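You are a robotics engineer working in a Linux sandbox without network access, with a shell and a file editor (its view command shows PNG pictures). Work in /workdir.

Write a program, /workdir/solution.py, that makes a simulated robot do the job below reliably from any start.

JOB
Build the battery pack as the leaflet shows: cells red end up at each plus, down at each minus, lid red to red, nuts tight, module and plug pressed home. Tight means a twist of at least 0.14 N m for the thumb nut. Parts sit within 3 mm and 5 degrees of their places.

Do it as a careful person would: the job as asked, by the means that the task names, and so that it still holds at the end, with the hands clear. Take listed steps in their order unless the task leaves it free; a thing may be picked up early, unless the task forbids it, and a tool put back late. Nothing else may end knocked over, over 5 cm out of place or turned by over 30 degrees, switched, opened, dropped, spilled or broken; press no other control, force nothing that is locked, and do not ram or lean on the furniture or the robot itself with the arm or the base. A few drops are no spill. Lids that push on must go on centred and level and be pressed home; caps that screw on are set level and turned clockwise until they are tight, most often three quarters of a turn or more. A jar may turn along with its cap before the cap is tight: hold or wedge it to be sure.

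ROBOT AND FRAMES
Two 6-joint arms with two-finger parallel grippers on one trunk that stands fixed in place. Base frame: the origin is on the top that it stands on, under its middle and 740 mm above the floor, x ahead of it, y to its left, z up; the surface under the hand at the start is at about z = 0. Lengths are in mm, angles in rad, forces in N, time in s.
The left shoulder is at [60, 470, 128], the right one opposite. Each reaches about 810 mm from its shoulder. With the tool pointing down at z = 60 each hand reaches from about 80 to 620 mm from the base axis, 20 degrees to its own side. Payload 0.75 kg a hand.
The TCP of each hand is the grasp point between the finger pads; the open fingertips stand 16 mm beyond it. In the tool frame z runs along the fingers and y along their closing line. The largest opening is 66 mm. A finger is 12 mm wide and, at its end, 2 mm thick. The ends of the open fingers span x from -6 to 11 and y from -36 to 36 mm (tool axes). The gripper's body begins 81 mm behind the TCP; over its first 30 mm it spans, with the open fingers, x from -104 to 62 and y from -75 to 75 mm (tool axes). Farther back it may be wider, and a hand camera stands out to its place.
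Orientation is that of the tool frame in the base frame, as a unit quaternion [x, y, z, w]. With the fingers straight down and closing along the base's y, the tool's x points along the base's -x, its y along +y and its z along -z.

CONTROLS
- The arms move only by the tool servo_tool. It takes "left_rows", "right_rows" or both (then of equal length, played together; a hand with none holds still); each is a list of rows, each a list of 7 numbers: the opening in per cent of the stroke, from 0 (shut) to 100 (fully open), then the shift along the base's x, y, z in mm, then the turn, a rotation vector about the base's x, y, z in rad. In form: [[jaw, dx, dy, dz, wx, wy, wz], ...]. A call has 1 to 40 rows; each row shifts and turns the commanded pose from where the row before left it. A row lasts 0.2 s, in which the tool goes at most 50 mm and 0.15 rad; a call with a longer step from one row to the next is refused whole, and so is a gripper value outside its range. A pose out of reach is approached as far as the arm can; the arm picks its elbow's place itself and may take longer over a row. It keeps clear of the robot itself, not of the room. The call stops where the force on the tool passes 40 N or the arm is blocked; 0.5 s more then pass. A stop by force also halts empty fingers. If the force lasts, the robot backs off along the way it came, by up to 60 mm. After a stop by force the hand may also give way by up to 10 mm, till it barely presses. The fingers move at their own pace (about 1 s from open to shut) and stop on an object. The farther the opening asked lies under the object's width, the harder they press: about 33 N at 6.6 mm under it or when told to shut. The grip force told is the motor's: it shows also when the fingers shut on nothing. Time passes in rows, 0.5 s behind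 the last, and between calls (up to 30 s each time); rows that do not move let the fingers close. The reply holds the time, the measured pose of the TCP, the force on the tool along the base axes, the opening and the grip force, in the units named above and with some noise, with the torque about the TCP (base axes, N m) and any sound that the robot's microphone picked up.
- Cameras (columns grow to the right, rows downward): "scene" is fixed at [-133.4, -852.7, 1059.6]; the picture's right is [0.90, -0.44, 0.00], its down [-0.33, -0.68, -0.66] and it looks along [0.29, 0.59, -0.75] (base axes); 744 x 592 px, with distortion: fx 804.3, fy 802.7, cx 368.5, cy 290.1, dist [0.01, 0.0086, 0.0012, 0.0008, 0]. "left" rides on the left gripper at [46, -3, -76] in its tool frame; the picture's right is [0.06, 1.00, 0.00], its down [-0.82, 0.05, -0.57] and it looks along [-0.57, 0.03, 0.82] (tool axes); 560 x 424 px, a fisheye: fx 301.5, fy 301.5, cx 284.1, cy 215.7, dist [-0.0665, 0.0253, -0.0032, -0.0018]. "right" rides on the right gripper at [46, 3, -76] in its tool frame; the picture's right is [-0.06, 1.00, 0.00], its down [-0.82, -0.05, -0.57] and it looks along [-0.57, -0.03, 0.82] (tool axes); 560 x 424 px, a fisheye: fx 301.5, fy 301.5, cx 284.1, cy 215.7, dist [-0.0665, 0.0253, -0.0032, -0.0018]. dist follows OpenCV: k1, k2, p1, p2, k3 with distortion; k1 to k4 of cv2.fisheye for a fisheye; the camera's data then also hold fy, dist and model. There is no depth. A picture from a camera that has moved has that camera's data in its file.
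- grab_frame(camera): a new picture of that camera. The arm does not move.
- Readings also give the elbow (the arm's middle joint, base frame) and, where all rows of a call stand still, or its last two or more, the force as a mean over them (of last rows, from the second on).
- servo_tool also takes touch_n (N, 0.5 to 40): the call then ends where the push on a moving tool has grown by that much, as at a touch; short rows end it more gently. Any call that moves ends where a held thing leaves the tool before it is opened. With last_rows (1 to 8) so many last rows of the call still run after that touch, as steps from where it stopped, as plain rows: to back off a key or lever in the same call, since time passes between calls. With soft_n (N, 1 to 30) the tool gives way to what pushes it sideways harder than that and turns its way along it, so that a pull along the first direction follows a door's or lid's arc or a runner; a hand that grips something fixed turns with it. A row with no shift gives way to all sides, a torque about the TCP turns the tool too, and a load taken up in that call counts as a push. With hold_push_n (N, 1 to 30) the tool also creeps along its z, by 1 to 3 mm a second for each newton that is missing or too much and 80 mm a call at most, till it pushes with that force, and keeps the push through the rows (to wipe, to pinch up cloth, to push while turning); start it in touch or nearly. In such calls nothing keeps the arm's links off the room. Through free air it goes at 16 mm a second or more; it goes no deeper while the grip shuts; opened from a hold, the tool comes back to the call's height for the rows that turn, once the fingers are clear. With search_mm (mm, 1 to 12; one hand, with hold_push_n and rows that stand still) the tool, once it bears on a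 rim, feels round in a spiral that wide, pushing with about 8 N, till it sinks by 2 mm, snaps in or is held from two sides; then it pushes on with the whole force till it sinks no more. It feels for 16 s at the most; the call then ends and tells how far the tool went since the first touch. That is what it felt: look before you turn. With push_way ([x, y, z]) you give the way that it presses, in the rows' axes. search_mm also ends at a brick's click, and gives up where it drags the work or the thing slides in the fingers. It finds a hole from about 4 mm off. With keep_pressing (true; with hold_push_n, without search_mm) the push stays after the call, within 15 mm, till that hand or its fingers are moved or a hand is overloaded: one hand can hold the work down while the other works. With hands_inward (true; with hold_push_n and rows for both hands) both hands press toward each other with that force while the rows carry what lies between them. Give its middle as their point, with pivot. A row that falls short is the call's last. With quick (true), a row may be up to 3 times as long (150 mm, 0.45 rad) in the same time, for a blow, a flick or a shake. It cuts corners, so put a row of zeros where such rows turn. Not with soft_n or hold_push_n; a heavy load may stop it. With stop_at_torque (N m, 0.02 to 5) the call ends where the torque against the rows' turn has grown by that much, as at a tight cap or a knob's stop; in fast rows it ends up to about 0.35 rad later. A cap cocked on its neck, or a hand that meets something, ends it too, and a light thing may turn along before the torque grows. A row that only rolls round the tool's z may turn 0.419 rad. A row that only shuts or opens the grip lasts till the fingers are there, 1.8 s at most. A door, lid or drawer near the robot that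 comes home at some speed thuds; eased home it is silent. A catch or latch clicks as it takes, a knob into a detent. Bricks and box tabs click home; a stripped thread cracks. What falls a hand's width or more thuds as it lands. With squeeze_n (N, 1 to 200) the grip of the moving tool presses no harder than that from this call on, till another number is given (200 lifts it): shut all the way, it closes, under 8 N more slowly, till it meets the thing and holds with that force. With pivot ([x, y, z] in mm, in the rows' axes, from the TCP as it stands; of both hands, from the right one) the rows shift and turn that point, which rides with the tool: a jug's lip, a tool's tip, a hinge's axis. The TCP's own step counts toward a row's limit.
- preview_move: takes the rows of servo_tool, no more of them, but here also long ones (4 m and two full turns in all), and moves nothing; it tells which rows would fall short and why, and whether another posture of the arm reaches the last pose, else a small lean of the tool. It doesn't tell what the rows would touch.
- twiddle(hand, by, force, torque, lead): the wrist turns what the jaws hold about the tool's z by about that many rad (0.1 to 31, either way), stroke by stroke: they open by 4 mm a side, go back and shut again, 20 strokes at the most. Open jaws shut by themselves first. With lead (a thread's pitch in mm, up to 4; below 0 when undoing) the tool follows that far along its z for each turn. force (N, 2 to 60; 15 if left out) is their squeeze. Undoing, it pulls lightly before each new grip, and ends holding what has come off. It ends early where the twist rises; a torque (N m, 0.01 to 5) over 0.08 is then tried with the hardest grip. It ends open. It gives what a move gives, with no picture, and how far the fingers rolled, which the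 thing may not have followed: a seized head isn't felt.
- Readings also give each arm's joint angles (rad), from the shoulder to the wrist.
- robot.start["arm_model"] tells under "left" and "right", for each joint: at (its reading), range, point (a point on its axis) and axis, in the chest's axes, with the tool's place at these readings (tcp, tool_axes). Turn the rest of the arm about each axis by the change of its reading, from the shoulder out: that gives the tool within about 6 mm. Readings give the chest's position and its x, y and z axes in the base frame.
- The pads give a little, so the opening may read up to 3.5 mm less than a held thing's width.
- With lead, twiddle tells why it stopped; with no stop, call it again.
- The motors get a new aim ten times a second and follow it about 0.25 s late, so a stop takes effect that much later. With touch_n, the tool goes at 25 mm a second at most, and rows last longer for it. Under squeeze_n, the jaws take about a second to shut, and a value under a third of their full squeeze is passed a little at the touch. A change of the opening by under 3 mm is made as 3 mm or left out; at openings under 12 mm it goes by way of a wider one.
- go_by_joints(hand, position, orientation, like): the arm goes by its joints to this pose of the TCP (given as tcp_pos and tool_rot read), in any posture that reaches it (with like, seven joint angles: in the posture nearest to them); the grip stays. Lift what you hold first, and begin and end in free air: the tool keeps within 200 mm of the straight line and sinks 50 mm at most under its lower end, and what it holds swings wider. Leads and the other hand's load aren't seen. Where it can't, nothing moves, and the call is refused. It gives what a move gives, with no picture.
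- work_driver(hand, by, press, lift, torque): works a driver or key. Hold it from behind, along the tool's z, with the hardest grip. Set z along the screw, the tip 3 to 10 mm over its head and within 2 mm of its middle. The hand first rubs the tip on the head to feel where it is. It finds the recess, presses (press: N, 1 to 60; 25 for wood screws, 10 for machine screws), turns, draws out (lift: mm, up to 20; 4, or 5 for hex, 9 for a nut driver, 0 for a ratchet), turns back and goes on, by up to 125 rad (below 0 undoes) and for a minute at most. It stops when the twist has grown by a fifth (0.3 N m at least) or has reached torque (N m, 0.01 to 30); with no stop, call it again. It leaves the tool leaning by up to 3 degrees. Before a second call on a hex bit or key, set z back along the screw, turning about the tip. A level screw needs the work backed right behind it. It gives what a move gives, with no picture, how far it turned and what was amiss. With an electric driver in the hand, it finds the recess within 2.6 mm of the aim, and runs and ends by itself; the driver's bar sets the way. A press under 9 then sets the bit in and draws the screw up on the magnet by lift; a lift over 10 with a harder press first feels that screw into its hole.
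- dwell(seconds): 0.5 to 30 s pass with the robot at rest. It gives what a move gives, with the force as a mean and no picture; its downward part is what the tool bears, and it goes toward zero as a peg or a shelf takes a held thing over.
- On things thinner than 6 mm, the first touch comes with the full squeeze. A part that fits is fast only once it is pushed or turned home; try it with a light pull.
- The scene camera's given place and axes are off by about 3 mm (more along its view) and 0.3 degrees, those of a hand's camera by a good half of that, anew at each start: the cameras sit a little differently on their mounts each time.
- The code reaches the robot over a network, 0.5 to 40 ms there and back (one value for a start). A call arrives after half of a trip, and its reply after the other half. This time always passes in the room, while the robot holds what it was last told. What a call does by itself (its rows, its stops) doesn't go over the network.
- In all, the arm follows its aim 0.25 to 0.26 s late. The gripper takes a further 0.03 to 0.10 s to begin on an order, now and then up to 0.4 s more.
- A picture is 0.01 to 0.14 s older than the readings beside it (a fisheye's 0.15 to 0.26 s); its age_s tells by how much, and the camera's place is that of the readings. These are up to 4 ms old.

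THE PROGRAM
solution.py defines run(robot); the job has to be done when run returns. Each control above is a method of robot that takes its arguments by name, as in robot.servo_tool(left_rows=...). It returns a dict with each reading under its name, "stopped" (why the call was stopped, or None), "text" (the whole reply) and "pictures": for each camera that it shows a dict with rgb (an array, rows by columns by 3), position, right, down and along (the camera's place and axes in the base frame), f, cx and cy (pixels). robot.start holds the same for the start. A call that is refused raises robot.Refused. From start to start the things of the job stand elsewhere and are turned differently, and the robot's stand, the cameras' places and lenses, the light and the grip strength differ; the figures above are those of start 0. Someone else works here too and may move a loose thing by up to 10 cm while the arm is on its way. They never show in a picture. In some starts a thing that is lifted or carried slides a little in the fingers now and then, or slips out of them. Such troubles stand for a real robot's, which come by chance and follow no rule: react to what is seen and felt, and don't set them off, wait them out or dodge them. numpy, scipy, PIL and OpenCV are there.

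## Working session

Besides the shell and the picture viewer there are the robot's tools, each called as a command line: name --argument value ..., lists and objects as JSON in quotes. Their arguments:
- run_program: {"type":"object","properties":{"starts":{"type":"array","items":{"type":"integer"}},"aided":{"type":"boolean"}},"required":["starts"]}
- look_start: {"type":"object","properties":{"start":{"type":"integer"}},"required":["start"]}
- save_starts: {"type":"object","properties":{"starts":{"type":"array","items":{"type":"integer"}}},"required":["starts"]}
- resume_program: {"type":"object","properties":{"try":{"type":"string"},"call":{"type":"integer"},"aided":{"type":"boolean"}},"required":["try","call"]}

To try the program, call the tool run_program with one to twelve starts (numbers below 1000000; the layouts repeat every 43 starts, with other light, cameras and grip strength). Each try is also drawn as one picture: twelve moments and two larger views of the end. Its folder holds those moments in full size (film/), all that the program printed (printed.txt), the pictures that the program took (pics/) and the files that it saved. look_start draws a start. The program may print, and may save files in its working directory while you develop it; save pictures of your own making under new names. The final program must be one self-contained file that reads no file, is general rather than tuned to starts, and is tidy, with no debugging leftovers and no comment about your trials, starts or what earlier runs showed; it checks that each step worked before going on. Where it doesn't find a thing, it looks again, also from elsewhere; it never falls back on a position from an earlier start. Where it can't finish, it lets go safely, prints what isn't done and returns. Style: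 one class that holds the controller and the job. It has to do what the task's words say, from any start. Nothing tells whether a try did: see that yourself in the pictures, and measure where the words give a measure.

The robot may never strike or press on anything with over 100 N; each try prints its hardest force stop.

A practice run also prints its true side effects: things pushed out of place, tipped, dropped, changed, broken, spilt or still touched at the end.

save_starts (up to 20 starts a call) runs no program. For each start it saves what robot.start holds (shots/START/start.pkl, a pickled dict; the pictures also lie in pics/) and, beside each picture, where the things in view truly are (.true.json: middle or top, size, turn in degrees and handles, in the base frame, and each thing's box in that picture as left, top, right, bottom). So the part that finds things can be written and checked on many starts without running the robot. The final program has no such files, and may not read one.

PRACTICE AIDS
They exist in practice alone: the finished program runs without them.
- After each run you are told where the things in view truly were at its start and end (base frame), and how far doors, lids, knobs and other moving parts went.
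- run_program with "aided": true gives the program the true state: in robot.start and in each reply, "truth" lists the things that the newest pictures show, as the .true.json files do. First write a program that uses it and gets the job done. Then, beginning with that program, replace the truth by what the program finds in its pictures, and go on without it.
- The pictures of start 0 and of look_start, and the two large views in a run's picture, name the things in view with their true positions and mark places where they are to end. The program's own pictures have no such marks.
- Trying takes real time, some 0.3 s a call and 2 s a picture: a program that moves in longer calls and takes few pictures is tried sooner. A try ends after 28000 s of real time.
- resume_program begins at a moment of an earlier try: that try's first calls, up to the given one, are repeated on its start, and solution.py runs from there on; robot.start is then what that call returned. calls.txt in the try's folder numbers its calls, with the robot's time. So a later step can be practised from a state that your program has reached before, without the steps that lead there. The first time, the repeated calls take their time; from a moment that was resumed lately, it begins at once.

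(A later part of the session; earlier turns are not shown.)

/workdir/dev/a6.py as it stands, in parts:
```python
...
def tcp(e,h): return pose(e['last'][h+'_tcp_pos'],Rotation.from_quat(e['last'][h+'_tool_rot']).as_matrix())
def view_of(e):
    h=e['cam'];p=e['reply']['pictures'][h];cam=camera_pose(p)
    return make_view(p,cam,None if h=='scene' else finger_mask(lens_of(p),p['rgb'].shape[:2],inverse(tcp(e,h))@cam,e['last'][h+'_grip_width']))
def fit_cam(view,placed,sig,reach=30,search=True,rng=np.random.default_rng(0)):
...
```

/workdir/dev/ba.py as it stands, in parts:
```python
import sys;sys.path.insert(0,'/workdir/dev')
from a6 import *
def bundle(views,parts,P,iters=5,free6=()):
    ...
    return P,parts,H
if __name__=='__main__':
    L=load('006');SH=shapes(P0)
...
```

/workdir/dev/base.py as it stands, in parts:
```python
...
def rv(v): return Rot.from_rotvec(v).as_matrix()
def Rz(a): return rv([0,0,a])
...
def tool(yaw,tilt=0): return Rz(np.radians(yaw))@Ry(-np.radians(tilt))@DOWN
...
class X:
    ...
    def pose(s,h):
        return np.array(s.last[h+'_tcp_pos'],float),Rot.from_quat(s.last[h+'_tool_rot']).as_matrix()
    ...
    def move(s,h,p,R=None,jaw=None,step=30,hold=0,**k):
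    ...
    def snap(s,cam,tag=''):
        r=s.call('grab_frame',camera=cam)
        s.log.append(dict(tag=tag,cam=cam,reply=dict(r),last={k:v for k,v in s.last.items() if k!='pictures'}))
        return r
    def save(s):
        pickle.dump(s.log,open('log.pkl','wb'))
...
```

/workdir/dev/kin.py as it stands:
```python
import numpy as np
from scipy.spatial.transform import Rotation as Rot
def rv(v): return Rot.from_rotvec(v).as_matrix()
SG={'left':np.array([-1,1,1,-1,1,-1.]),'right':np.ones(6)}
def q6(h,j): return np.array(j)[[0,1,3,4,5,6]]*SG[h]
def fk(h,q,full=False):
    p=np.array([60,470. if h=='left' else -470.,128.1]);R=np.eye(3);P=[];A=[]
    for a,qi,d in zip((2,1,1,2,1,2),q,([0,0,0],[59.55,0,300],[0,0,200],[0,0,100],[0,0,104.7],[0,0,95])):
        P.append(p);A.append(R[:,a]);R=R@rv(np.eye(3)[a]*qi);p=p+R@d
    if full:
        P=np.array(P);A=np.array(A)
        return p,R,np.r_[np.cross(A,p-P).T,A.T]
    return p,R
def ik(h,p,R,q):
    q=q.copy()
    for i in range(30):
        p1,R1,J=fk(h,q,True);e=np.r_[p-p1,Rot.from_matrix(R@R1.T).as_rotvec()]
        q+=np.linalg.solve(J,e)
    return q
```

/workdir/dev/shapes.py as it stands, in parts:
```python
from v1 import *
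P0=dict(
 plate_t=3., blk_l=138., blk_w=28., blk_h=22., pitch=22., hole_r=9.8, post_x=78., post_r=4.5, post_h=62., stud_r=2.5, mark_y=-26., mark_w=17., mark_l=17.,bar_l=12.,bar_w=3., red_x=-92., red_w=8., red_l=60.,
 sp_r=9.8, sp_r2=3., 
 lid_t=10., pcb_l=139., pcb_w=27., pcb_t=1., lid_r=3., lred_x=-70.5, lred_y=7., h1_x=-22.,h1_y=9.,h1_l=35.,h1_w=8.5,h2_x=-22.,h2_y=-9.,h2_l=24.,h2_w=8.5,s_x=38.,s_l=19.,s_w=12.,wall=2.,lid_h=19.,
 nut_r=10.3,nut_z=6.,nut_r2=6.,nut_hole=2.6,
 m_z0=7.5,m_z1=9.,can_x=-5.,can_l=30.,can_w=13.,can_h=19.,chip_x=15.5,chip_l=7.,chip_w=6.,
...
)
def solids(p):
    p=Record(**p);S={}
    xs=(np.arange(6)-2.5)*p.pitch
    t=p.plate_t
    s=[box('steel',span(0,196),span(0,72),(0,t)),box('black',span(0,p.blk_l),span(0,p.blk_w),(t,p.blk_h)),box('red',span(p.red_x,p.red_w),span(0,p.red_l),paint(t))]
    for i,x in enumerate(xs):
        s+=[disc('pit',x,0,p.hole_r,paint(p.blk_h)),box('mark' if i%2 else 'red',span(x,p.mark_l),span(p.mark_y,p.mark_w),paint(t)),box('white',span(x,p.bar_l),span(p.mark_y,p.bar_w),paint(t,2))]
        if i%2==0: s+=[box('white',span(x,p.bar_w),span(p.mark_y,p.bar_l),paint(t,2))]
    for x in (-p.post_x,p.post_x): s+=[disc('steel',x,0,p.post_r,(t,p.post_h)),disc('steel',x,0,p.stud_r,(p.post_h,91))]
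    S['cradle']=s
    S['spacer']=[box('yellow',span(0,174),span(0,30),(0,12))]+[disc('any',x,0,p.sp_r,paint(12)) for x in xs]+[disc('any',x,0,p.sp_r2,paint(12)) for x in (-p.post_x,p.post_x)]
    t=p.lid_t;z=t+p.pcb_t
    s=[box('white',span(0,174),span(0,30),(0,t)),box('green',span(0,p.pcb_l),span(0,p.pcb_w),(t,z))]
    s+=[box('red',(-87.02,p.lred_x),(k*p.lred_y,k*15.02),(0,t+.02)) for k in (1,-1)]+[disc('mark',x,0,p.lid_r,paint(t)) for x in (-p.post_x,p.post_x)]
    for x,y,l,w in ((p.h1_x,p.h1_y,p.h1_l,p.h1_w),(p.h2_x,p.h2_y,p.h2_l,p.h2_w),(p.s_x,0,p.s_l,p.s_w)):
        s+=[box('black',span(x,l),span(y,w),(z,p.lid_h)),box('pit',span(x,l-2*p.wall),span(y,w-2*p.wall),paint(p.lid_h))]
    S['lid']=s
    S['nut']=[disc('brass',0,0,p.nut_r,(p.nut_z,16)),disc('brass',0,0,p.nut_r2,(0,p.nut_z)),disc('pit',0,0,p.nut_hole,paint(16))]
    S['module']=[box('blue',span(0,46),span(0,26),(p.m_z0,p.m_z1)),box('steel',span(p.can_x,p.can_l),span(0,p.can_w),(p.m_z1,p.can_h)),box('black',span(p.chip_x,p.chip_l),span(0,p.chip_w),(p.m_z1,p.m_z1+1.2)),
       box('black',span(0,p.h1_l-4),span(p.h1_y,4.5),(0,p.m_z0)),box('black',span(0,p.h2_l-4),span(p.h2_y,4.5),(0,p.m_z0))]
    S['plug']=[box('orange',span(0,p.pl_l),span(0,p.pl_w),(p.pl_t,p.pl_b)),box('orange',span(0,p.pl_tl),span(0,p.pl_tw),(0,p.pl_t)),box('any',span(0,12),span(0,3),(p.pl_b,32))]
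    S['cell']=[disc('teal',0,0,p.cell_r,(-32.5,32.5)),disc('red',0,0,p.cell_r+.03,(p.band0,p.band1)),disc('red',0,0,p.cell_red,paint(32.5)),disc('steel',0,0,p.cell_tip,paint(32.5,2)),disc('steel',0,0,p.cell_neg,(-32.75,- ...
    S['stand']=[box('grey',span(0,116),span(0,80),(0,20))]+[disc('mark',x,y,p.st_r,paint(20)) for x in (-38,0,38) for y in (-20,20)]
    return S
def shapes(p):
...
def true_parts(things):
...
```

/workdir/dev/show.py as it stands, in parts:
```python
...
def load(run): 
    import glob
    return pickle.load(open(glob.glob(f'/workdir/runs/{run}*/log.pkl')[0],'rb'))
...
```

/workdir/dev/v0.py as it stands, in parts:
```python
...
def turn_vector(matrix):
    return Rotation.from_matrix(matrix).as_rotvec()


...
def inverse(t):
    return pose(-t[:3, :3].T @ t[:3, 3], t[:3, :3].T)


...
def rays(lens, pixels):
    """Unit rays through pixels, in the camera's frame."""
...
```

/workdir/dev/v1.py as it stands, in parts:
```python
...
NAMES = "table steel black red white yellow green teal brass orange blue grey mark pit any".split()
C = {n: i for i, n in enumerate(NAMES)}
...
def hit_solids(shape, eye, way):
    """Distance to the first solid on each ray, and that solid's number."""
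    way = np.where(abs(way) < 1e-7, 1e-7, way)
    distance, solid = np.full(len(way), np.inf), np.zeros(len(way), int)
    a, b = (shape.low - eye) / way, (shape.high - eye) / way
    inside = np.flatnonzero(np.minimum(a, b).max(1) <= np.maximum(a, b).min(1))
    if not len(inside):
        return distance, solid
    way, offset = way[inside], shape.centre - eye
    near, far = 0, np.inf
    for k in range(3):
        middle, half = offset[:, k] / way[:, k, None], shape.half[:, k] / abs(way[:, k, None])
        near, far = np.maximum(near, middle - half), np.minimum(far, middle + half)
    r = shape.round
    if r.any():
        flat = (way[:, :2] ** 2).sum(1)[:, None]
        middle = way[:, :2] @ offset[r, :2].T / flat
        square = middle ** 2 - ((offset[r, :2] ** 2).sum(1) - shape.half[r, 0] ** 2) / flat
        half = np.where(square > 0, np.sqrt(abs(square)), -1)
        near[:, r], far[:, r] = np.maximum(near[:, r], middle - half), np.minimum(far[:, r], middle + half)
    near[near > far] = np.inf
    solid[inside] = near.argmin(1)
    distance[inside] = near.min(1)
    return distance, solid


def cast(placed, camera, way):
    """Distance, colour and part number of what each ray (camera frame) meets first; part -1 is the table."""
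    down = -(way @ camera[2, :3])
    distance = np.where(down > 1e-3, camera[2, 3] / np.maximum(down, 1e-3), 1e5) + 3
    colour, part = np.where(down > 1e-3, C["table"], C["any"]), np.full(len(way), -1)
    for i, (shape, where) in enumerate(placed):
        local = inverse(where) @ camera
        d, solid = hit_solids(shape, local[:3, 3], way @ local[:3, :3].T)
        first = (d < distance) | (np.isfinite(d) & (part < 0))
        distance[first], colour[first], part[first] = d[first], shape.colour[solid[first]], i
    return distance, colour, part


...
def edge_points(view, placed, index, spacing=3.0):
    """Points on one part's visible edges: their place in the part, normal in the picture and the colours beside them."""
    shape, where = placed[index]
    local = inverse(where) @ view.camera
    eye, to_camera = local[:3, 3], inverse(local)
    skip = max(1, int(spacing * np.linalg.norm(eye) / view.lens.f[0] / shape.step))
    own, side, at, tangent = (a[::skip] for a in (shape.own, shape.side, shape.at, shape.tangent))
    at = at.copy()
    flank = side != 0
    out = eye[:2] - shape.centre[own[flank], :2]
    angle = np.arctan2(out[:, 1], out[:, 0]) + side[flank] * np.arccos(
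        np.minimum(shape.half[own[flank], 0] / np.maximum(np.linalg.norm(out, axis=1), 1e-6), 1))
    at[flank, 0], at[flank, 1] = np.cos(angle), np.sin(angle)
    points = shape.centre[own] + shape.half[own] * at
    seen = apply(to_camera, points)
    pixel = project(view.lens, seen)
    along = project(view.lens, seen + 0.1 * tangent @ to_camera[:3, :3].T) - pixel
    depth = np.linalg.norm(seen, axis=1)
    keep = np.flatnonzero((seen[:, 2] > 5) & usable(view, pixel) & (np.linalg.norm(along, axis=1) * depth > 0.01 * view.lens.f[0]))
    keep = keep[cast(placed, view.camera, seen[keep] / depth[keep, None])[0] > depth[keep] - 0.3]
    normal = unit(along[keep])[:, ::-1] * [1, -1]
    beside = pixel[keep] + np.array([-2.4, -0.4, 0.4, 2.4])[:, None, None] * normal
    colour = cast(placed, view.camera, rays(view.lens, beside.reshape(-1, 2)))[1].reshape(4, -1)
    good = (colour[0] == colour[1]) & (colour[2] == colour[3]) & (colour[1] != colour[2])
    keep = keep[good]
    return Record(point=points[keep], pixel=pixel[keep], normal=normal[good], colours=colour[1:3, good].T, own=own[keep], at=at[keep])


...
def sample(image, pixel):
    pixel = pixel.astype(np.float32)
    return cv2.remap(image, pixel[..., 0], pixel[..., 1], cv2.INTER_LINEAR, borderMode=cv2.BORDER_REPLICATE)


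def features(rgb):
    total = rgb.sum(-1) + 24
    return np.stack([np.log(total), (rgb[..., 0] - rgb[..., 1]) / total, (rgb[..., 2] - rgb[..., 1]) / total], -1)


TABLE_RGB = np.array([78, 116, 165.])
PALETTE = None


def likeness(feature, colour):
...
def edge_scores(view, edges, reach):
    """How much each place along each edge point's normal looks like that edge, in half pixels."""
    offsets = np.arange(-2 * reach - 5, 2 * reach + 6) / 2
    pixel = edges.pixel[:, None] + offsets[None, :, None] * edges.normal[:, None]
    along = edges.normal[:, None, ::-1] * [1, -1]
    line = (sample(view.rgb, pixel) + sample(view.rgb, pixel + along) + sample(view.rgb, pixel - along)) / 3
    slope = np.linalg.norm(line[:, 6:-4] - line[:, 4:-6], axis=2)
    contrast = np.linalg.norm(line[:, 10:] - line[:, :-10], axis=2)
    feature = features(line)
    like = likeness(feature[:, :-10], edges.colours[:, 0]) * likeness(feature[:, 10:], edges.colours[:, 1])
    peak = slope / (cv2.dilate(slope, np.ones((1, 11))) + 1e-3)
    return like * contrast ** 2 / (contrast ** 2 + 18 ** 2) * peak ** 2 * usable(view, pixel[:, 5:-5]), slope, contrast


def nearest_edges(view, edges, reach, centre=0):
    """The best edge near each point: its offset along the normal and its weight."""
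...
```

View /workdir/dev/m1.png

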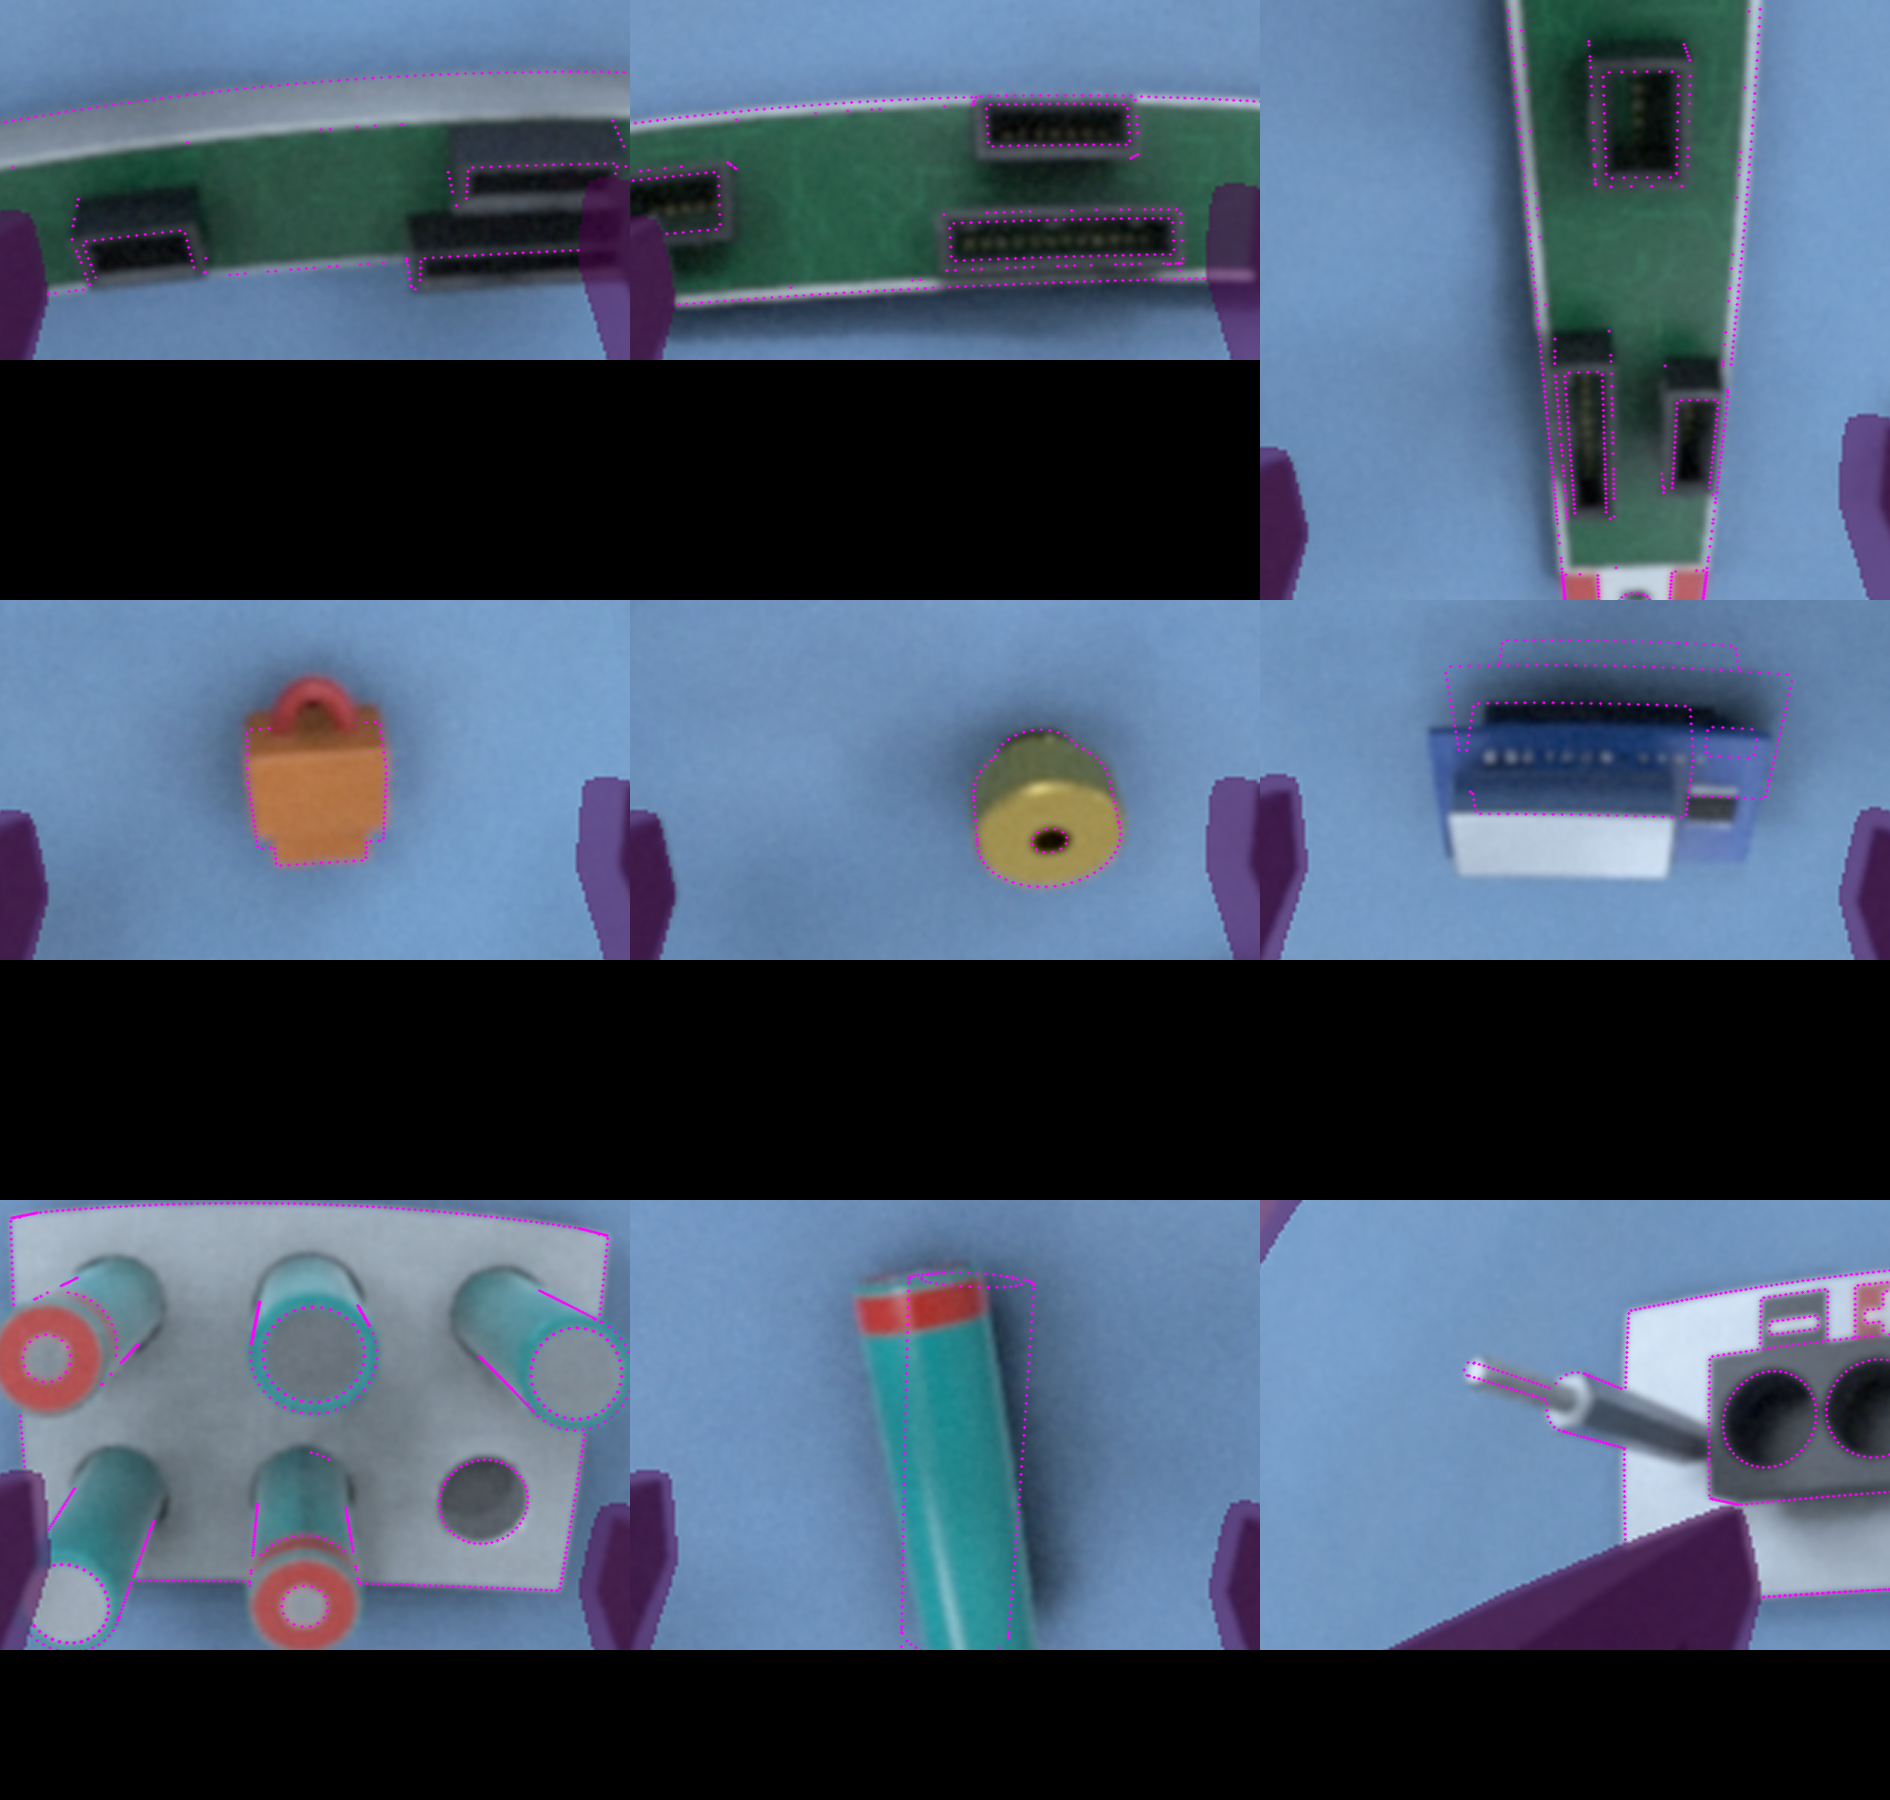

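```bash
cd /workdir; python3 - <<'E'
import re
s=open('dev/v1.py').read()
s=s.replace('''    """Distance to the first solid on each ray, and that solid's number."""''','''    """Distance to the first solid on each ray, that solid's colour and the face that is met."""''')
s=s.replace('''    distance, solid = np.full(len(way), np.inf), np.zeros(len(way), int)
''','''    distance, solid, face = np.full(len(way), np.inf), np.zeros(len(way), int), np.zeros(len(way), int)
''')
s=s.replace('''        return distance, solid
    way, offset''','''        return distance, solid, face
    way, offset''')
s=s.replace('''    distance[inside] = near.min(1)
    return distance, solid
''','''    distance[inside] = near.min(1)
    met = solid[inside]
    gap = abs(way * np.minimum(distance[inside], 1e5)[:, None] - offset[met]) - shape.half[met]
    face[inside] = np.where(r[met], 2 * (gap[:, 2] > -1e-4), gap.argmax(1))
    return distance, shape.colour[solid], face
''')
s=s.replace('''"""Distance, colour and part number of what each ray (camera frame) meets first; part -1 is the table."""''','''"""Distance, colour, face and part number of what each ray (camera frame) meets first; part -1 is the table."""''')
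s=s.replace('''colour, part = np.where(down > 1e-3, C["table"], C["any"]), np.full(len(way), -1)''','''colour, face, part = np.where(down > 1e-3, C["table"], C["any"]), np.zeros(len(way), int), np.full(len(way), -1)''')
s=s.replace('d, solid = hit_solids','d, c, f = hit_solids').replace('''distance[first], colour[first], part[first] = d[first], shape.colour[solid[first]], i
    return distance, colour, part''','''distance[first], colour[first], face[first], part[first] = d[first], c[first], f[first], i
    return distance, colour, face, part''')
s=s.replace('''    colour = cast(placed, view.camera, rays(view.lens, beside.reshape(-1, 2)))[1].reshape(4, -1)
    good = (colour[0] == colour[1]) & (colour[2] == colour[3]) & (colour[1] != colour[2])
''','''    _, colour, face, _ = (a.reshape(4, -1) for a in cast(placed, view.camera, rays(view.lens, beside.reshape(-1, 2))))
    look = colour * 3 + face
    good = (look[0] == look[1]) & (look[2] == look[3]) & (look[1] != look[2])
''')
open('dev/v1.py','w').write(s)
E
python3 - <<'E'
s=open('/workdir/dev/shapes.py').read()
a=s.index('P0=dict(');b=s.index('def solids')
s=s[:a]+'''P0=dict(
plate_t=3.5, blk_l=137.2, blk_w=30.2, blk_h=21.4, pitch=22.17, hole_r=10.0, post_x=79.4, post_r=5.2, post_h=60.3, stud_r=2.4, mark_y=-25.2, mark_w=15.8, mark_l=15.8, bar_l=11.5, bar_w=3.2, red_x=-93.5, red_w=9., red_l=60.4, sp_r=9.8, sp_r2=3.1, lid_t=9.5, pcb_l=137., pcb_w=27.3, pcb_t=1., lid_r=3.3, lred_x=-68.8, lred_y=7.7, h1_x=-22, h1_y=8.5, h1_l=36.5, h1_w=8.5, h2_x=-22, h2_y=-8.7, h2_l=24.2, h2_w=8.5, s_x=36.2, s_l=18.5, s_w=11.5, wall=1.5, lid_h=18.6, nut_r=10, nut_z=6.4, nut_r2=6.5, nut_hole=2.5, m_z0=7.5, m_z1=9, can_x=-5, can_l=29.7, can_w=12.8, can_h=18.6, chip_x=16, chip_l=7, chip_w=5, pl_t=8.5, pl_tl=14.5, pl_tw=7, pl_b=24.5, pl_l=19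, pl_w=12, cell_r=9, band0=25, band1=31, cell_red=8.4, cell_tip=3.6, cell_neg=7.2, st_r=9.6)
'''+s[b:]
open('/workdir/dev/shapes.py','w').write(s)
E
cat > dev/pal.py <<'E'
import sys;sys.path.insert(0,'/workdir/dev')
from a6 import *
import json,os,v1
def shot(s):
    d=pickle.load(open(f'/workdir/shots/{s}/start.pkl','rb'));th={}
    for c in ['scene','left','right']:
        f=f'/workdir/shots/{s}/pics/000_{c}.true.json'
        if os.path.exists(f):
            for t in json.load(open(f))['things']: th[(t['name'],tuple(t['centre']))]=t
    return d,list(th.values())
def gather(v,placed,F):
    for i in range(len(placed)):
        e=edge_points(v,placed,i)
        if len(e.pixel)<5: continue
        off,w=nearest_edges(v,e,2);ok=(abs(off)<1.2)&(w>.03)
        if ok.mean()<.45: continue
        for k,s in ((0,-2.5),(1,2.5)):
            f=features(sample(v.rgb,(e.pixel+(off[:,None]+s)*e.normal)[:,None])[:,0])
            F.append(np.c_[e.colours[ok,k],f[ok]])
def learn(F):
    F=np.concatenate(F);mean=np.zeros((len(NAMES),3));root=np.zeros((len(NAMES),3,3))
    for c,n in enumerate(NAMES[:-1]):
        x=F[F[:,0]==c,1:];w=np.ones(len(x));m=np.median(x,0);S=np.diag((1.5*np.median(abs(x-m),0))**2)
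        for _ in range(10):
            d=np.einsum('nk,kj,nj->n',x-m,np.linalg.inv(S),x-m);w=9/(6+d);m=w@x/w.sum();S=(x-m).T@((x-m)*w[:,None])/len(x)
        S=S+np.diag([.1,.012,.012])**2
        mean[c]=m;root[c]=np.linalg.cholesky(np.linalg.inv(S));sd=np.sqrt(np.diag(S))
        print(n,len(x),m.round(3).tolist(),sd.round(3).tolist(),(S/np.outer(sd,sd))[[0,0,1],[1,2,2]])
    return mean,root
if os.path.exists('/workdir/dev/pal.pkl'): v1.PALETTE=pickle.load(open('/workdir/dev/pal.pkl','rb'))
if __name__=='__main__':
    SH=shapes(P0);F=[]
    for s in range(47):
        d,th=shot(s)
        if not th: continue
        placed=[(SH[k],T) for k,T in true_parts(th)]
        for h in ('left','right'):
            v=view_of(dict(cam=h,reply=d,last=d));c0=v.camera.copy()
            r=fit_cam(v,placed,np.r_[5,5,5,.04,.04,.04])
            if r and r[0]>.45: gather(v,placed,F)
    L=load('006');placed=[(SH[k],T) for k,T in true_parts(L[5]['reply']['truth'])]
    for e in L[4:]:
        v=view_of(e);r=fit_cam(v,placed,np.r_[5,5,5,.04,.04,.04])
        if r and r[0]>.5: gather(v,placed,F)
    pickle.dump(learn(F),open('/workdir/dev/pal.pkl','wb'))
E
time python3 dev/pal.py >/dev/null; python3 dev/pal.py; sed -i 's/^from a6 import \*/from pal import */' dev/ba.py; python3 dev/ba.py
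```

```text
table 29845 [5.757, -0.09, 0.124] [0.201, 0.014, 0.014] [-0.05  0.   -0.1 ]
steel 26805 [5.923, -0.036, 0.046] [0.295, 0.015, 0.015] [ 0.06 -0.14 -0.17]
black 16262 [5.178, -0.033, 0.044] [0.261, 0.014, 0.014] [ 0.11 -0.1   0.03]
red 11727 [5.616, 0.254, 0.021] [0.183, 0.066, 0.016] [-0.29  0.05 -0.43]
white 7446 [6.199, -0.025, 0.032] [0.244, 0.025, 0.015] [ 0.05 -0.29 -0.18]
yellow 6231 [5.862, 0.043, -0.202] [0.299, 0.018, 0.045] [ 0.34 -0.26 -0.62]
green 1745 [5.049, -0.214, -0.083] [0.251, 0.054, 0.033] [0.61 0.57 0.89]
teal 4391 [5.472, -0.213, 0.041] [0.286, 0.07, 0.016] [ 0.38 -0.06 -0.15]
brass 4585 [5.599, 0.03, -0.159] [0.202, 0.032, 0.04] [ 0.63 -0.5  -0.77]
orange 1947 [5.657, 0.19, -0.092] [0.23, 0.048, 0.049] [ 0.21 -0.37 -0.89]
blue 1745 [5.443, -0.115, 0.266] [0.214, 0.026, 0.047] [ 0.19 -0.19 -0.8 ]
grey 10039 [5.944, -0.041, 0.043] [0.241, 0.014, 0.017] [ 0.28 -0.34 -0.23]
mark 4391 [5.273, -0.034, 0.04] [0.271, 0.013, 0.014] [ 0.01  0.06 -0.  ]
pit 6827 [4.226, -0.029, 0.041] [0.392, 0.016, 0.02] [-0.11  0.15  0.1 ]
0 28765 0.25692874350805694
1 28482 0.2630291612501672
2 27565 0.24690494965211157
3 27730 0.2438619811478272
4 27969 0.2421948825042361
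5 28498 0.24805105488304655
plate_t=5.04(0.08), blk_l=136.79(0.11), blk_w=30.22(0.05), blk_h=22.79(0.09), pitch=22.12(0.01), hole_r=9.96(0.02), post_x=79.11(0.05), post_r=5.06(0.03), post_h=62.27(0.16), stud_r=1.80(0.05), mark_y=-25.12(0.03), mark_w=15.78(0.06), mark_l=15.82(0.05), bar_l=11.43(0.10), bar_w=3.22(0.05), red_x=-93.37(0.05), red_w=9.04(0.08), red_l=60.21(0.17), sp_r=9.75(0.02), sp_r2=3.11(0.07), lid_t=10.11(0.07), pcb_l=133.20(0.24), pcb_w=27.22(0.08), pcb_t=-0.54(0.70), lid_r=3.18(0.06), lred_x=-68.39(0.12), lred_y=7.66(0.04), h1_x=-21.64(0.12), h1_y=8.15(0.06), h1_l=36.18(0.21), h1_w=9.82(0.14), h2_x=-21.76(0.12), h2_y=-8.32(0.07), h2_l=24.53(0.18), h2_w=9.03(0.13), s_x=35.53(0.12), s_l=18.54(0.22), s_w=11.98(0.20), wall=2.03(0.07), lid_h=18.76(0.09), nut_r=9.86(0.04), nut_z=7.30(0.20), nut_r2=5.95(0.13), nut_hole=2.51(0.17), m_z0=8.02(0.45), m_z1=9.55(0.39), can_x=-4.97(0.09), can_l=29.70(0.15), can_w=12.95(0.09), can_h=18.45(0.38), chip_x=16.13(0.18), chip_l=6.94(0.33), chip_w=4.90(0.23), pl_t=8.11(0.12), pl_tl=14.08(0.11), pl_tw=6.58(0.22), pl_b=22.69(0.08), pl_l=18.65(0.07), pl_w=10.63(0.15), cell_r=8.76(0.02), band0=25.06(0.21), band1=31.00(0.69), cell_red=8.12(0.06), cell_tip=3.56(0.06), cell_neg=6.97(0.02), st_r=9.56(0.06)
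real	0m30.996s
user	0m53.860s
sys	0m0.602s
```

```bash
cd /workdir; python3 - <<'E'
s=open('dev/v1.py').read()
s=s.replace('''    good = (look[0] == look[1]) & (look[2] == look[3]) & (look[1] != look[2])
''','''    look = np.where(colour[1] == colour[2], look, colour)
    good = (look[0] == look[1]) & (look[2] == look[3]) & (look[1] != look[2])
''')
s=s.replace("    slope = np.linalg.norm(line[:, 6:-4] - line[:, 4:-6], axis=2)","    lin = 128 * (line / 128) ** GAMMA\n    slope = np.linalg.norm(lin[:, 6:-4] - lin[:, 4:-6], axis=2)")
s=s.replace("PALETTE = None","PALETTE = None\nimport os\nGAMMA = float(os.environ.get('GAMMA', 1))")
open('dev/v1.py','w').write(s)
s=open('dev/shapes.py').read()
s=s.replace("z=t+p.pcb_t","z=t+.02")
open('dev/shapes.py','w').write(s)
E
export OMP_NUM_THREADS=1; (GAMMA=1 python3 dev/ba.py | tail -2 > /tmp/g1) & GAMMA=2.2 python3 dev/ba.py | tail -2 >/tmp/g2; wait; GAMMA=1.6 python3 dev/ba.py | tail -2; cat /tmp/g1 /tmp/g2
```

```text
5 30058 0.2030519451469064
plate_t=5.04(0.08), blk_l=137.10(0.10), blk_w=30.32(0.04), blk_h=23.04(0.09), pitch=22.15(0.01), hole_r=10.32(0.02), post_x=79.06(0.05), post_r=5.06(0.03), post_h=62.56(0.16), stud_r=1.76(0.05), mark_y=-25.18(0.03), mark_w=16.03(0.06), mark_l=16.12(0.05), bar_l=11.20(0.10), bar_w=2.89(0.05), red_x=-93.38(0.05), red_w=9.35(0.07), red_l=60.59(0.17), sp_r=10.05(0.02), sp_r2=3.51(0.06), lid_t=10.32(0.06), pcb_l=133.78(0.10), pcb_w=27.55(0.04), pcb_t=1.00(0.70), lid_r=3.50(0.05), lred_x=-68.10(0.13), lred_y=7.52(0.04), h1_x=-21.87(0.13), h1_y=8.43(0.05), h1_l=36.28(0.23), h1_w=9.36(0.12), h2_x=-22.11(0.11), h2_y=-8.50(0.05), h2_l=24.56(0.18), h2_w=9.10(0.11), s_x=35.54(0.11), s_l=17.94(0.20), s_w=11.67(0.15), wall=1.56(0.06), lid_h=18.92(0.09), nut_r=10.01(0.04), nut_z=7.04(0.19), nut_r2=6.40(0.13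), nut_hole=2.66(0.20), m_z0=8.15(0.42), m_z1=9.40(0.34), can_x=-4.99(0.09), can_l=29.46(0.15), can_w=12.63(0.08), can_h=18.28(0.35), chip_x=16.19(0.16), chip_l=7.08(0.28), chip_w=5.00(0.21), pl_t=8.08(0.12), pl_tl=14.00(0.11), pl_tw=7.00(0.21), pl_b=22.52(0.08), pl_l=18.62(0.07), pl_w=10.90(0.14), cell_r=8.93(0.02), band0=25.09(0.21), band1=30.60(0.33), cell_red=7.98(0.07), cell_tip=3.45(0.05), cell_neg=6.91(0.02), st_r=9.74(0.06)
5 31047 0.2474624218300613
plate_t=4.91(0.08), blk_l=136.95(0.10), blk_w=30.20(0.04), blk_h=22.63(0.09), pitch=22.13(0.01), hole_r=9.96(0.02), post_x=79.14(0.05), post_r=5.04(0.03), post_h=62.23(0.16), stud_r=1.78(0.05), mark_y=-25.15(0.03), mark_w=15.77(0.06), mark_l=15.83(0.05), bar_l=11.44(0.10), bar_w=3.22(0.05), red_x=-93.44(0.05), red_w=9.05(0.08), red_l=60.29(0.17), sp_r=9.76(0.02), sp_r2=3.14(0.07), lid_t=10.31(0.06), pcb_l=133.27(0.10), pcb_w=27.24(0.04), pcb_t=1.00(0.70), lid_r=3.22(0.06), lred_x=-68.38(0.12), lred_y=7.67(0.04), h1_x=-21.88(0.11), h1_y=8.20(0.05), h1_l=36.22(0.18), h1_w=9.68(0.12), h2_x=-22.01(0.10), h2_y=-8.45(0.05), h2_l=24.55(0.16), h2_w=8.94(0.11), s_x=35.65(0.10), s_l=18.62(0.18), s_w=11.79(0.15), wall=2.00(0.06), lid_h=18.57(0.08), nut_r=9.88(0.03), nut_z=7.34(0.20), nut_r2=5.97(0.13), nut_hole=2.49(0.17), m_z0=8.23(0.42), m_z1=9.37(0.35), can_x=-4.98(0.09), can_l=29.67(0.15), can_w=12.85(0.08), can_h=18.37(0.35), chip_x=16.13(0.16), chip_l=6.90(0.28), chip_w=4.84(0.22), pl_t=8.06(0.12), pl_tl=14.07(0.11), pl_tw=6.61(0.22), pl_b=22.65(0.08), pl_l=18.68(0.07), pl_w=10.52(0.14), cell_r=8.80(0.02), band0=24.95(0.22), band1=30.24(0.29), cell_red=7.93(0.08), cell_tip=3.57(0.05), cell_neg=6.99(0.02), st_r=9.56(0.06)
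5 29342 0.21076946315505019
plate_t=5.12(0.08), blk_l=137.33(0.10), blk_w=30.47(0.04), blk_h=23.25(0.09), pitch=22.16(0.01), hole_r=10.54(0.02), post_x=79.11(0.04), post_r=5.11(0.03), post_h=62.71(0.16), stud_r=1.81(0.05), mark_y=-25.21(0.03), mark_w=16.25(0.06), mark_l=16.38(0.05), bar_l=10.98(0.10), bar_w=2.64(0.05), red_x=-93.33(0.05), red_w=9.58(0.07), red_l=60.87(0.17), sp_r=10.27(0.02), sp_r2=3.70(0.06), lid_t=10.33(0.06), pcb_l=134.18(0.10), pcb_w=27.78(0.05), pcb_t=1.00(0.70), lid_r=3.70(0.05), lred_x=-68.04(0.15), lred_y=7.39(0.04), h1_x=-21.89(0.14), h1_y=8.48(0.05), h1_l=36.34(0.25), h1_w=9.41(0.12), h2_x=-22.16(0.12), h2_y=-8.49(0.05), h2_l=24.65(0.21), h2_w=9.12(0.10), s_x=35.40(0.11), s_l=17.65(0.18), s_w=11.68(0.16), wall=1.42(0.06), lid_h=19.03(0.09), nut_r=10.14(0.04), nut_z=6.83(0.21), nut_r2=6.77(0.13), nut_hole=2.76(0.25), m_z0=8.04(0.44), m_z1=9.30(0.36), can_x=-4.98(0.09), can_l=29.30(0.15), can_w=12.47(0.08), can_h=18.16(0.37), chip_x=16.27(0.20), chip_l=7.30(0.33), chip_w=5.17(0.20), pl_t=8.13(0.12), pl_tl=13.97(0.11), pl_tw=7.23(0.21), pl_b=22.49(0.08), pl_l=18.60(0.08), pl_w=11.18(0.14), cell_r=9.03(0.02), band0=25.24(0.20), band1=30.91(0.36), cell_red=7.97(0.05), cell_tip=3.36(0.05), cell_neg=6.87(0.02), st_r=9.93(0.06)
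```

```bash
cd /workdir; sed -i "s/os.environ.get('GAMMA', 1)/os.environ.get('GAMMA', 2)/" dev/v1.py; export OMP_NUM_THREADS=1; python3 dev/ba.py | tail -1; cat > dev/a7.py <<'E'
from pal import *
from kin import fk,ik,q6
P,parts,cams=pickle.load(open('/workdir/dev/ba6.pkl','rb'));L=load('006')[4:]
SH=shapes(P);placed=[(SH[k],T) for k,T in parts]
for e,(cam,read) in zip(L,cams):
    h=e['cam'];T=tcp(e,h);M=inverse(T)@read;Tt=cam@inverse(M)
    v=view_of(e);v.camera=cam;r=fit_cam(v,placed,np.r_[5,5,5,.04,.04,.04],search=False)
    q=ik(h,T[:3,3],T[:3,:3],q6(h,e['last'][h+'_joint angles']));qt=ik(h,Tt[:3,3],Tt[:3,:3],q)
    sd=np.sqrt(np.diag(np.linalg.inv(v.H)))
    print(h[0],e['tag'][:4],'%.2f'%r[0],'sd %.1f'%sd[:3].max(),'q',q,'dq',((qt-q)*1e3).round().astype(int),'dp',(Tt[:3,3]-T[:3,3]).round(1),'dR',np.degrees(turn_vector(Tt[:3,:3]@T[:3,:3].T)).round(1))
E
python3 dev/a7.py
```

```text
plate_t=5.10(0.08), blk_l=137.24(0.10), blk_w=30.42(0.04), blk_h=23.20(0.09), pitch=22.15(0.01), hole_r=10.48(0.02), post_x=79.08(0.04), post_r=5.10(0.03), post_h=62.69(0.16), stud_r=1.79(0.05), mark_y=-25.20(0.03), mark_w=16.19(0.06), mark_l=16.30(0.05), bar_l=11.05(0.10), bar_w=2.72(0.05), red_x=-93.34(0.05), red_w=9.51(0.07), red_l=60.77(0.17), sp_r=10.21(0.02), sp_r2=3.64(0.06), lid_t=10.33(0.06), pcb_l=134.04(0.10), pcb_w=27.71(0.05), pcb_t=1.00(0.70), lid_r=3.64(0.05), lred_x=-68.08(0.13), lred_y=7.43(0.04), h1_x=-21.89(0.13), h1_y=8.47(0.05), h1_l=36.31(0.24), h1_w=9.40(0.12), h2_x=-22.14(0.13), h2_y=-8.48(0.05), h2_l=24.63(0.21), h2_w=9.08(0.10), s_x=35.38(0.11), s_l=17.66(0.18), s_w=11.67(0.15), wall=1.46(0.06), lid_h=18.99(0.09), nut_r=10.10(0.04), nut_z=6.91(0.20), nut_r2=6.66(0.14), nut_hole=2.70(0.22), m_z0=8.07(0.43), m_z1=9.28(0.35), can_x=-4.98(0.09), can_l=29.36(0.15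), can_w=12.52(0.08), can_h=18.16(0.36), chip_x=16.25(0.18), chip_l=7.23(0.30), chip_w=5.12(0.20), pl_t=8.12(0.12), pl_tl=13.98(0.11), pl_tw=7.14(0.21), pl_b=22.51(0.08), pl_l=18.61(0.08), pl_w=11.09(0.14), cell_r=8.99(0.02), band0=25.20(0.21), band1=30.82(0.35), cell_red=7.97(0.07), cell_tip=3.39(0.05), cell_neg=6.88(0.02), st_r=9.86(0.06)
r plug 0.64 sd 1.0 q [ 0.31  0.1   2.02 -0.02  0.99  1.08] dq [-43  19 -17  61  31 -93] dp [ 0.1 -5.1 -2.3] dR [2.3 2.6 1. ]
r plug 0.57 sd 0.9 q [0.07 0.34 1.82 0.33 1.31 0.71] dq [-33  17 -19  53  28 -76] dp [ 4.2 -1.2  2.6] dR [4.1 0.1 0.8]
r plug 0.74 sd 0.6 q [ 0.28  0.16  2.    0.02  1.   -0.53] dq [-39  30 -30  71  32 -89] dp [ 3.3 -0.6 -2.4] dR [3.1 2.4 0.7]
r plug 0.70 sd 0.2 q [ 0.28  0.15  2.01  0.03  1.01 -2.11] dq [-30  23 -21  73  36 -82] dp [-0.9  2.2 -1.9] dR [3.2 2.8 0.8]
r plug 0.81 sd 0.3 q [ 0.59  0.08  2.19 -0.58  0.87 -1.41] dq [-40  23 -16  70  20 -90] dp [-2.5 -8.  -7.5] dR [ 0.1  4.2 -0.7]
r plug 0.67 sd 0.5 q [ 0.17 -0.03  2.29  0.3   0.64 -0.85] dq [ -39   31  -29   82   32 -100] dp [ 6.4 -0.9 -0.9] dR [2.5 1.1 0.7]
r plug 0.67 sd 0.4 q [ 0.59  0.08  2.19 -0.59  0.89  1.75] dq [-53   7  -4  52  18 -93] dp [ -2.2 -14.8  -4.3] dR [-0.4  3.7 -0.5]
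r plug 0.66 sd 0.5 q [ 0.32  0.15  2.01 -0.03  1.    2.67] dq [-35  12  -8  62  34 -88] dp [-4.  -3.1 -2. ] dR [2.3 3.  1. ]
r lid 0.54 sd 0.5 q [ 0.41 -0.1   2.24  0.03  1.06  0.22] dq [-50  29 -23  61  30 -96] dp [ 2.5 -2.1 -1.6] dR [2.5 2.9 0.8]
r lid 0.66 sd 0.4 q [0.39 0.21 1.95 0.08 1.41 0.16] dq [-41  25 -24  53  34 -86] dp [ 2.2 -0.5  0.5] dR [3.9 3.1 0.6]
r lid 0.76 sd 0.6 q [ 0.29 -0.13  2.31  0.2   0.96  1.55] dq [-47  27 -17  59  39 -94] dp [ 0.4 -2.1 -1. ] dR [2.6 2.5 1.1]
r lid 0.75 sd 0.2 q [ 0.59 -0.43  2.65 -0.29  0.54  0.64] dq [ -83   30  -14   98    6 -153] dp [  4.3 -10.1  -5.4] dR [-0.3  2.6 -0.2]
r lid 0.71 sd 0.2 q [ 0.59 -0.08  2.26 -0.16  1.05 -1.09] dq [-38  21  -9  61  17 -74] dp [-2.7 -1.4 -4.2] dR [ 1.6  3.5 -0.1]
r lid 0.67 sd 0.2 q [ 0.13 -0.12  2.34  0.43  0.98 -1.88] dq [-30  30 -27  70  37 -82] dp [6.  5.1 3.6] dR [3.8 0.7 1. ]
r nut 0.60 sd 0.3 q [ 0.76  0.19  1.96 -0.01  1.01  0.07] dq [-22   4   3  18   7 -42] dp [ 1.3 -5.6 -2.1] dR [0.1 1.2 0.6]
r nut 0.66 sd 0.3 q [0.76 0.53 1.48 0.02 1.57 0.05] dq [-40  15 -11  52  29 -83] dp [ 1.7 -5.2 -0.8] dR [2.5 4.4 0.8]
r nut 0.63 sd 0.3 q [ 0.78 -0.04  2.34 -0.07  0.42  0.14] dq [-22  12  -3 -38  10  14] dp [ 6.3 -9.2 -4. ] dR [-1.7 -0.1 -0.6]
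r spac 0.77 sd 0.2 q [ 1.01 -0.46  2.55  0.02  1.03 -0.43] dq [ -69   22   -6   62   21 -114] dp [ 0.2 -2.9 -1.9] dR [0.3 3.6 0.8]
r spac 0.62 sd 0.3 q [ 1.18 -0.04  2.31 -0.11  1.3  -0.21] dq [-48  38 -13  44  40 -84] dp [-1.6 -6.3 -2.6] dR [-2.2  5.3 -0.2]
r spac 0.68 sd 0.2 q [ 0.58 -0.8   2.86  0.45  0.83 -1.12] dq [ -84   56  -17   89   27 -158] dp [4.4 3.7 1.7] dR [1.9 1.6 1.5]
r crad 0.74 sd 0.3 q [ 1.21  0.12  1.82  0.    1.21 -1.02] dq [-40   4   7  69  24 -87] dp [-0.8 -6.7 -2.7] dR [-0.2  4.2  1.3]
r crad 0.87 sd 0.2 q [ 1.46  0.39  1.52 -0.31  1.55 -0.74] dq [-33   3  15  57  17 -75] dp [  0.6 -10.5  -6.4] dR [-2.5  4.7  0.6]
r crad 0.75 sd 0.3 q [ 0.97  0.03  2.01  0.39  1.03 -1.44] dq [-44  12  -4  73  36 -98] dp [ 2.  -1.8  1.6] dR [1.9 3.1 1.5]
r crad 0.84 sd 0.2 q [ 1.23  0.1   1.77 -0.03  1.29  0.56] dq [-49   0  11  62  24 -97] dp [ 2.8 -9.6 -2.7] dR [-0.6  4.   1.7]
r crad 0.89 sd 0.2 q [1.08 0.51 1.26 0.18 1.77 0.42] dq [-40   4   7  49  26 -88] dp [ 4.1 -7.5  0.8] dR [1.4 4.8 2. ]
r crad 0.80 sd 0.2 q [ 1.22  0.15  1.79 -0.02  1.23  2.14] dq [-41  -7  21  58  28 -89] dp [ -0.1 -12.6  -2.9] dR [-1.   4.   1.5]
r crad 0.80 sd 0.2 q [0.9  0.01 2.06 0.5  1.02 1.57] dq [-49   3   9  61  38 -93] dp [ 2.4 -6.3  1.5] dR [1.8 2.5 1.2]
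r crad 0.73 sd 0.1 q [ 1.41  0.31  1.61 -0.26  1.47  2.36] dq [-36 -14  32  55  21 -80] dp [  0.2 -16.   -3.5] dR [-2.5  4.5  0.9]
l modu 0.78 sd 0.3 q [-1.3  -0.26  2.45  0.01  0.93 -0.73] dq [ 7  5  4 18  0 27] dp [ 3.9  2.9 -2. ] dR [ 0.7 -0.7 -1.8]
l modu 0.87 sd 1.6 q [-1.09  0.08  2.2  -0.21  1.26 -0.4 ] dq [13  9  1  8  0 39] dp [ 3.5  2.8 -2.5] dR [-0.1  0.5 -1.6]
l modu 0.61 sd 0.6 q [-1.27 -0.21  2.43 -0.02  0.95  0.88] dq [-7 11 -3 25 12  6] dp [ 1.6  2.9 -2. ] dR [ 1.5 -0.7 -1.7]
l modu 0.45 sd 1.3 q [-0.86 -0.36  2.65 -0.59  0.81  1.7 ] dq [ 6  1  5 14  2 18] dp [ 0.4  3.6 -2.1] dR [ 0.4 -0.5 -1.2]
l modu 0.75 sd 2.4 q [-1.28 -0.24  2.46 -0.02  0.93  2.44] dq [ 5  7  1 17 16 27] dp [ 2.4  5.2 -1.8] dR [ 1.5 -0.3 -1.8]
l modu 0.73 sd 0.4 q [-1.71 -0.38  2.67  0.57  0.78 -1.52] dq [13 11  6 27 -3 26] dp [ 5.8  1.4 -2.2] dR [ 1.2 -1.5 -1.7]
l modu 0.69 sd 1.3 q [-1.33 -0.24  2.45  0.02  0.94 -2.32] dq [ 7  5  6 26  3 30] dp [ 4.7  4.6 -2.5] dR [ 1.1 -0.9 -2.3]
l stan 0.86 sd 0.2 q [-1.01  0.38  1.41 -0.02  1.38 -0.79] dq [ 1  6 -1 18  5 20] dp [ 2.8  2.6 -2.6] dR [ 1.  -0.5 -1.3]
l stan 0.77 sd 0.2 q [-0.86  0.72  0.92 -0.27  1.85 -0.69] dq [-1  4 -2 20  0 26] dp [ 2.8  2.  -2.1] dR [ 0.2 -0.7 -1.5]
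l stan 0.80 sd 0.1 q [-0.99  0.4   1.4  -0.02  1.38  0.79] dq [-2  2  6 14  1 16] dp [ 0.5  2.6 -2.4] dR [ 0.8 -0.3 -1.2]
l cell 0.35 sd 25.5 q [-0.7   0.41  1.5   0.04  1.24 -0.82] dq [ -5  10  -1  33   0 204] dp [ 2.6  3.1 -3.8] dR [  2.   -0.1 -12.6]
l cell 0.45 sd 0.8 q [-0.67  0.43  1.53 -0.01  1.2   0.78] dq [ -3   9 -11  12  16  15] dp [ 0.3  0.8 -1.1] dR [ 1.   0.2 -1.3]
l cell 0.62 sd 0.5 q [-0.66  0.43  1.53 -0.02  1.21  2.36] dq [ 2 -7 13 10 -3 25] dp [-0.6  4.2 -0.6] dR [ 0.5 -0.2 -1.5]
```

```bash
cd /workdir; cat > dev/e4.py <<'E'
SG={'left':np.array([-1,1,1,-1,1,-1.]),'right':np.ones(6)}
def run(robot):
    x=X(robot); rng=np.random.default_rng(1)
    th={}
    x.move('left',[200,380,260],tool(-30,0)); x.move('right',[200,-380,260],tool(30,0))
    for c in ('scene',):
        for t in x.snap(c,'scene')['truth']+robot.start['truth']: th.setdefault(t['name'],t)
    for h,names in (('right',['cell cradle','contact lid','yellow cell spacer']),('left',['cell cradle','cell stand'])):
        sy=-470 if h=='right' else 470
        for n in names:
            if n not in th: continue
            c=np.array(th[n]['centre'],float); c[2]=0
            if c[0]<100 and abs(c[1])<200: continue
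            base=np.degrees(np.arctan2(c[1]-sy,c[0]-60)); dist=np.hypot(c[1]-sy,c[0]-60)
            for k in range(12 if n=='cell cradle' else 7):
                dy=rng.uniform(-150,150) if k%2 else rng.uniform(-40,40)
                tl=rng.uniform(-20,30); lean=rng.uniform(-20,20)
                R=Rz(np.radians(base+dy))@rv([np.radians(lean),0,0])@tool(0,tl)
                d=rng.uniform(130,200) if 'cell ' in n[:5] else rng.uniform(110,170)
                p=c-R@np.array([5,0,d]); p[2]=max(p[2],125)
                w=p-R[:,2]*200-np.array([60,sy,128])
                if np.linalg.norm(w)>585 or np.linalg.norm(w)<220 or p[0]>400 or (p-R[:,2]*100)[0]>400: continue
                p0,R0=x.pose(h)
                x.move(h,p0*.5+p*.5+[0,0,15],tool(base,0))
                x.move(h,p,R,hold=2); x.snap(h,n)
                if k==0:
                    for j in range(6):
                        ax=np.eye(3)[j//2]*(1-2*(j%2))
                        x.move(h,p+ax*8,rv(ax*.06)@R); x.move(h,p,R,hold=2); x.snap(h,'same')
            x.move(h,[x.pose(h)[0][0],x.pose(h)[0][1],200],tool(base,0))
        x.move(h,[200,sy*.8,260],tool(-np.sign(sy)*30,0))
    x.save()
E
cat dev/base.py dev/e4.py > solution.py
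```

```text
(no output)
```

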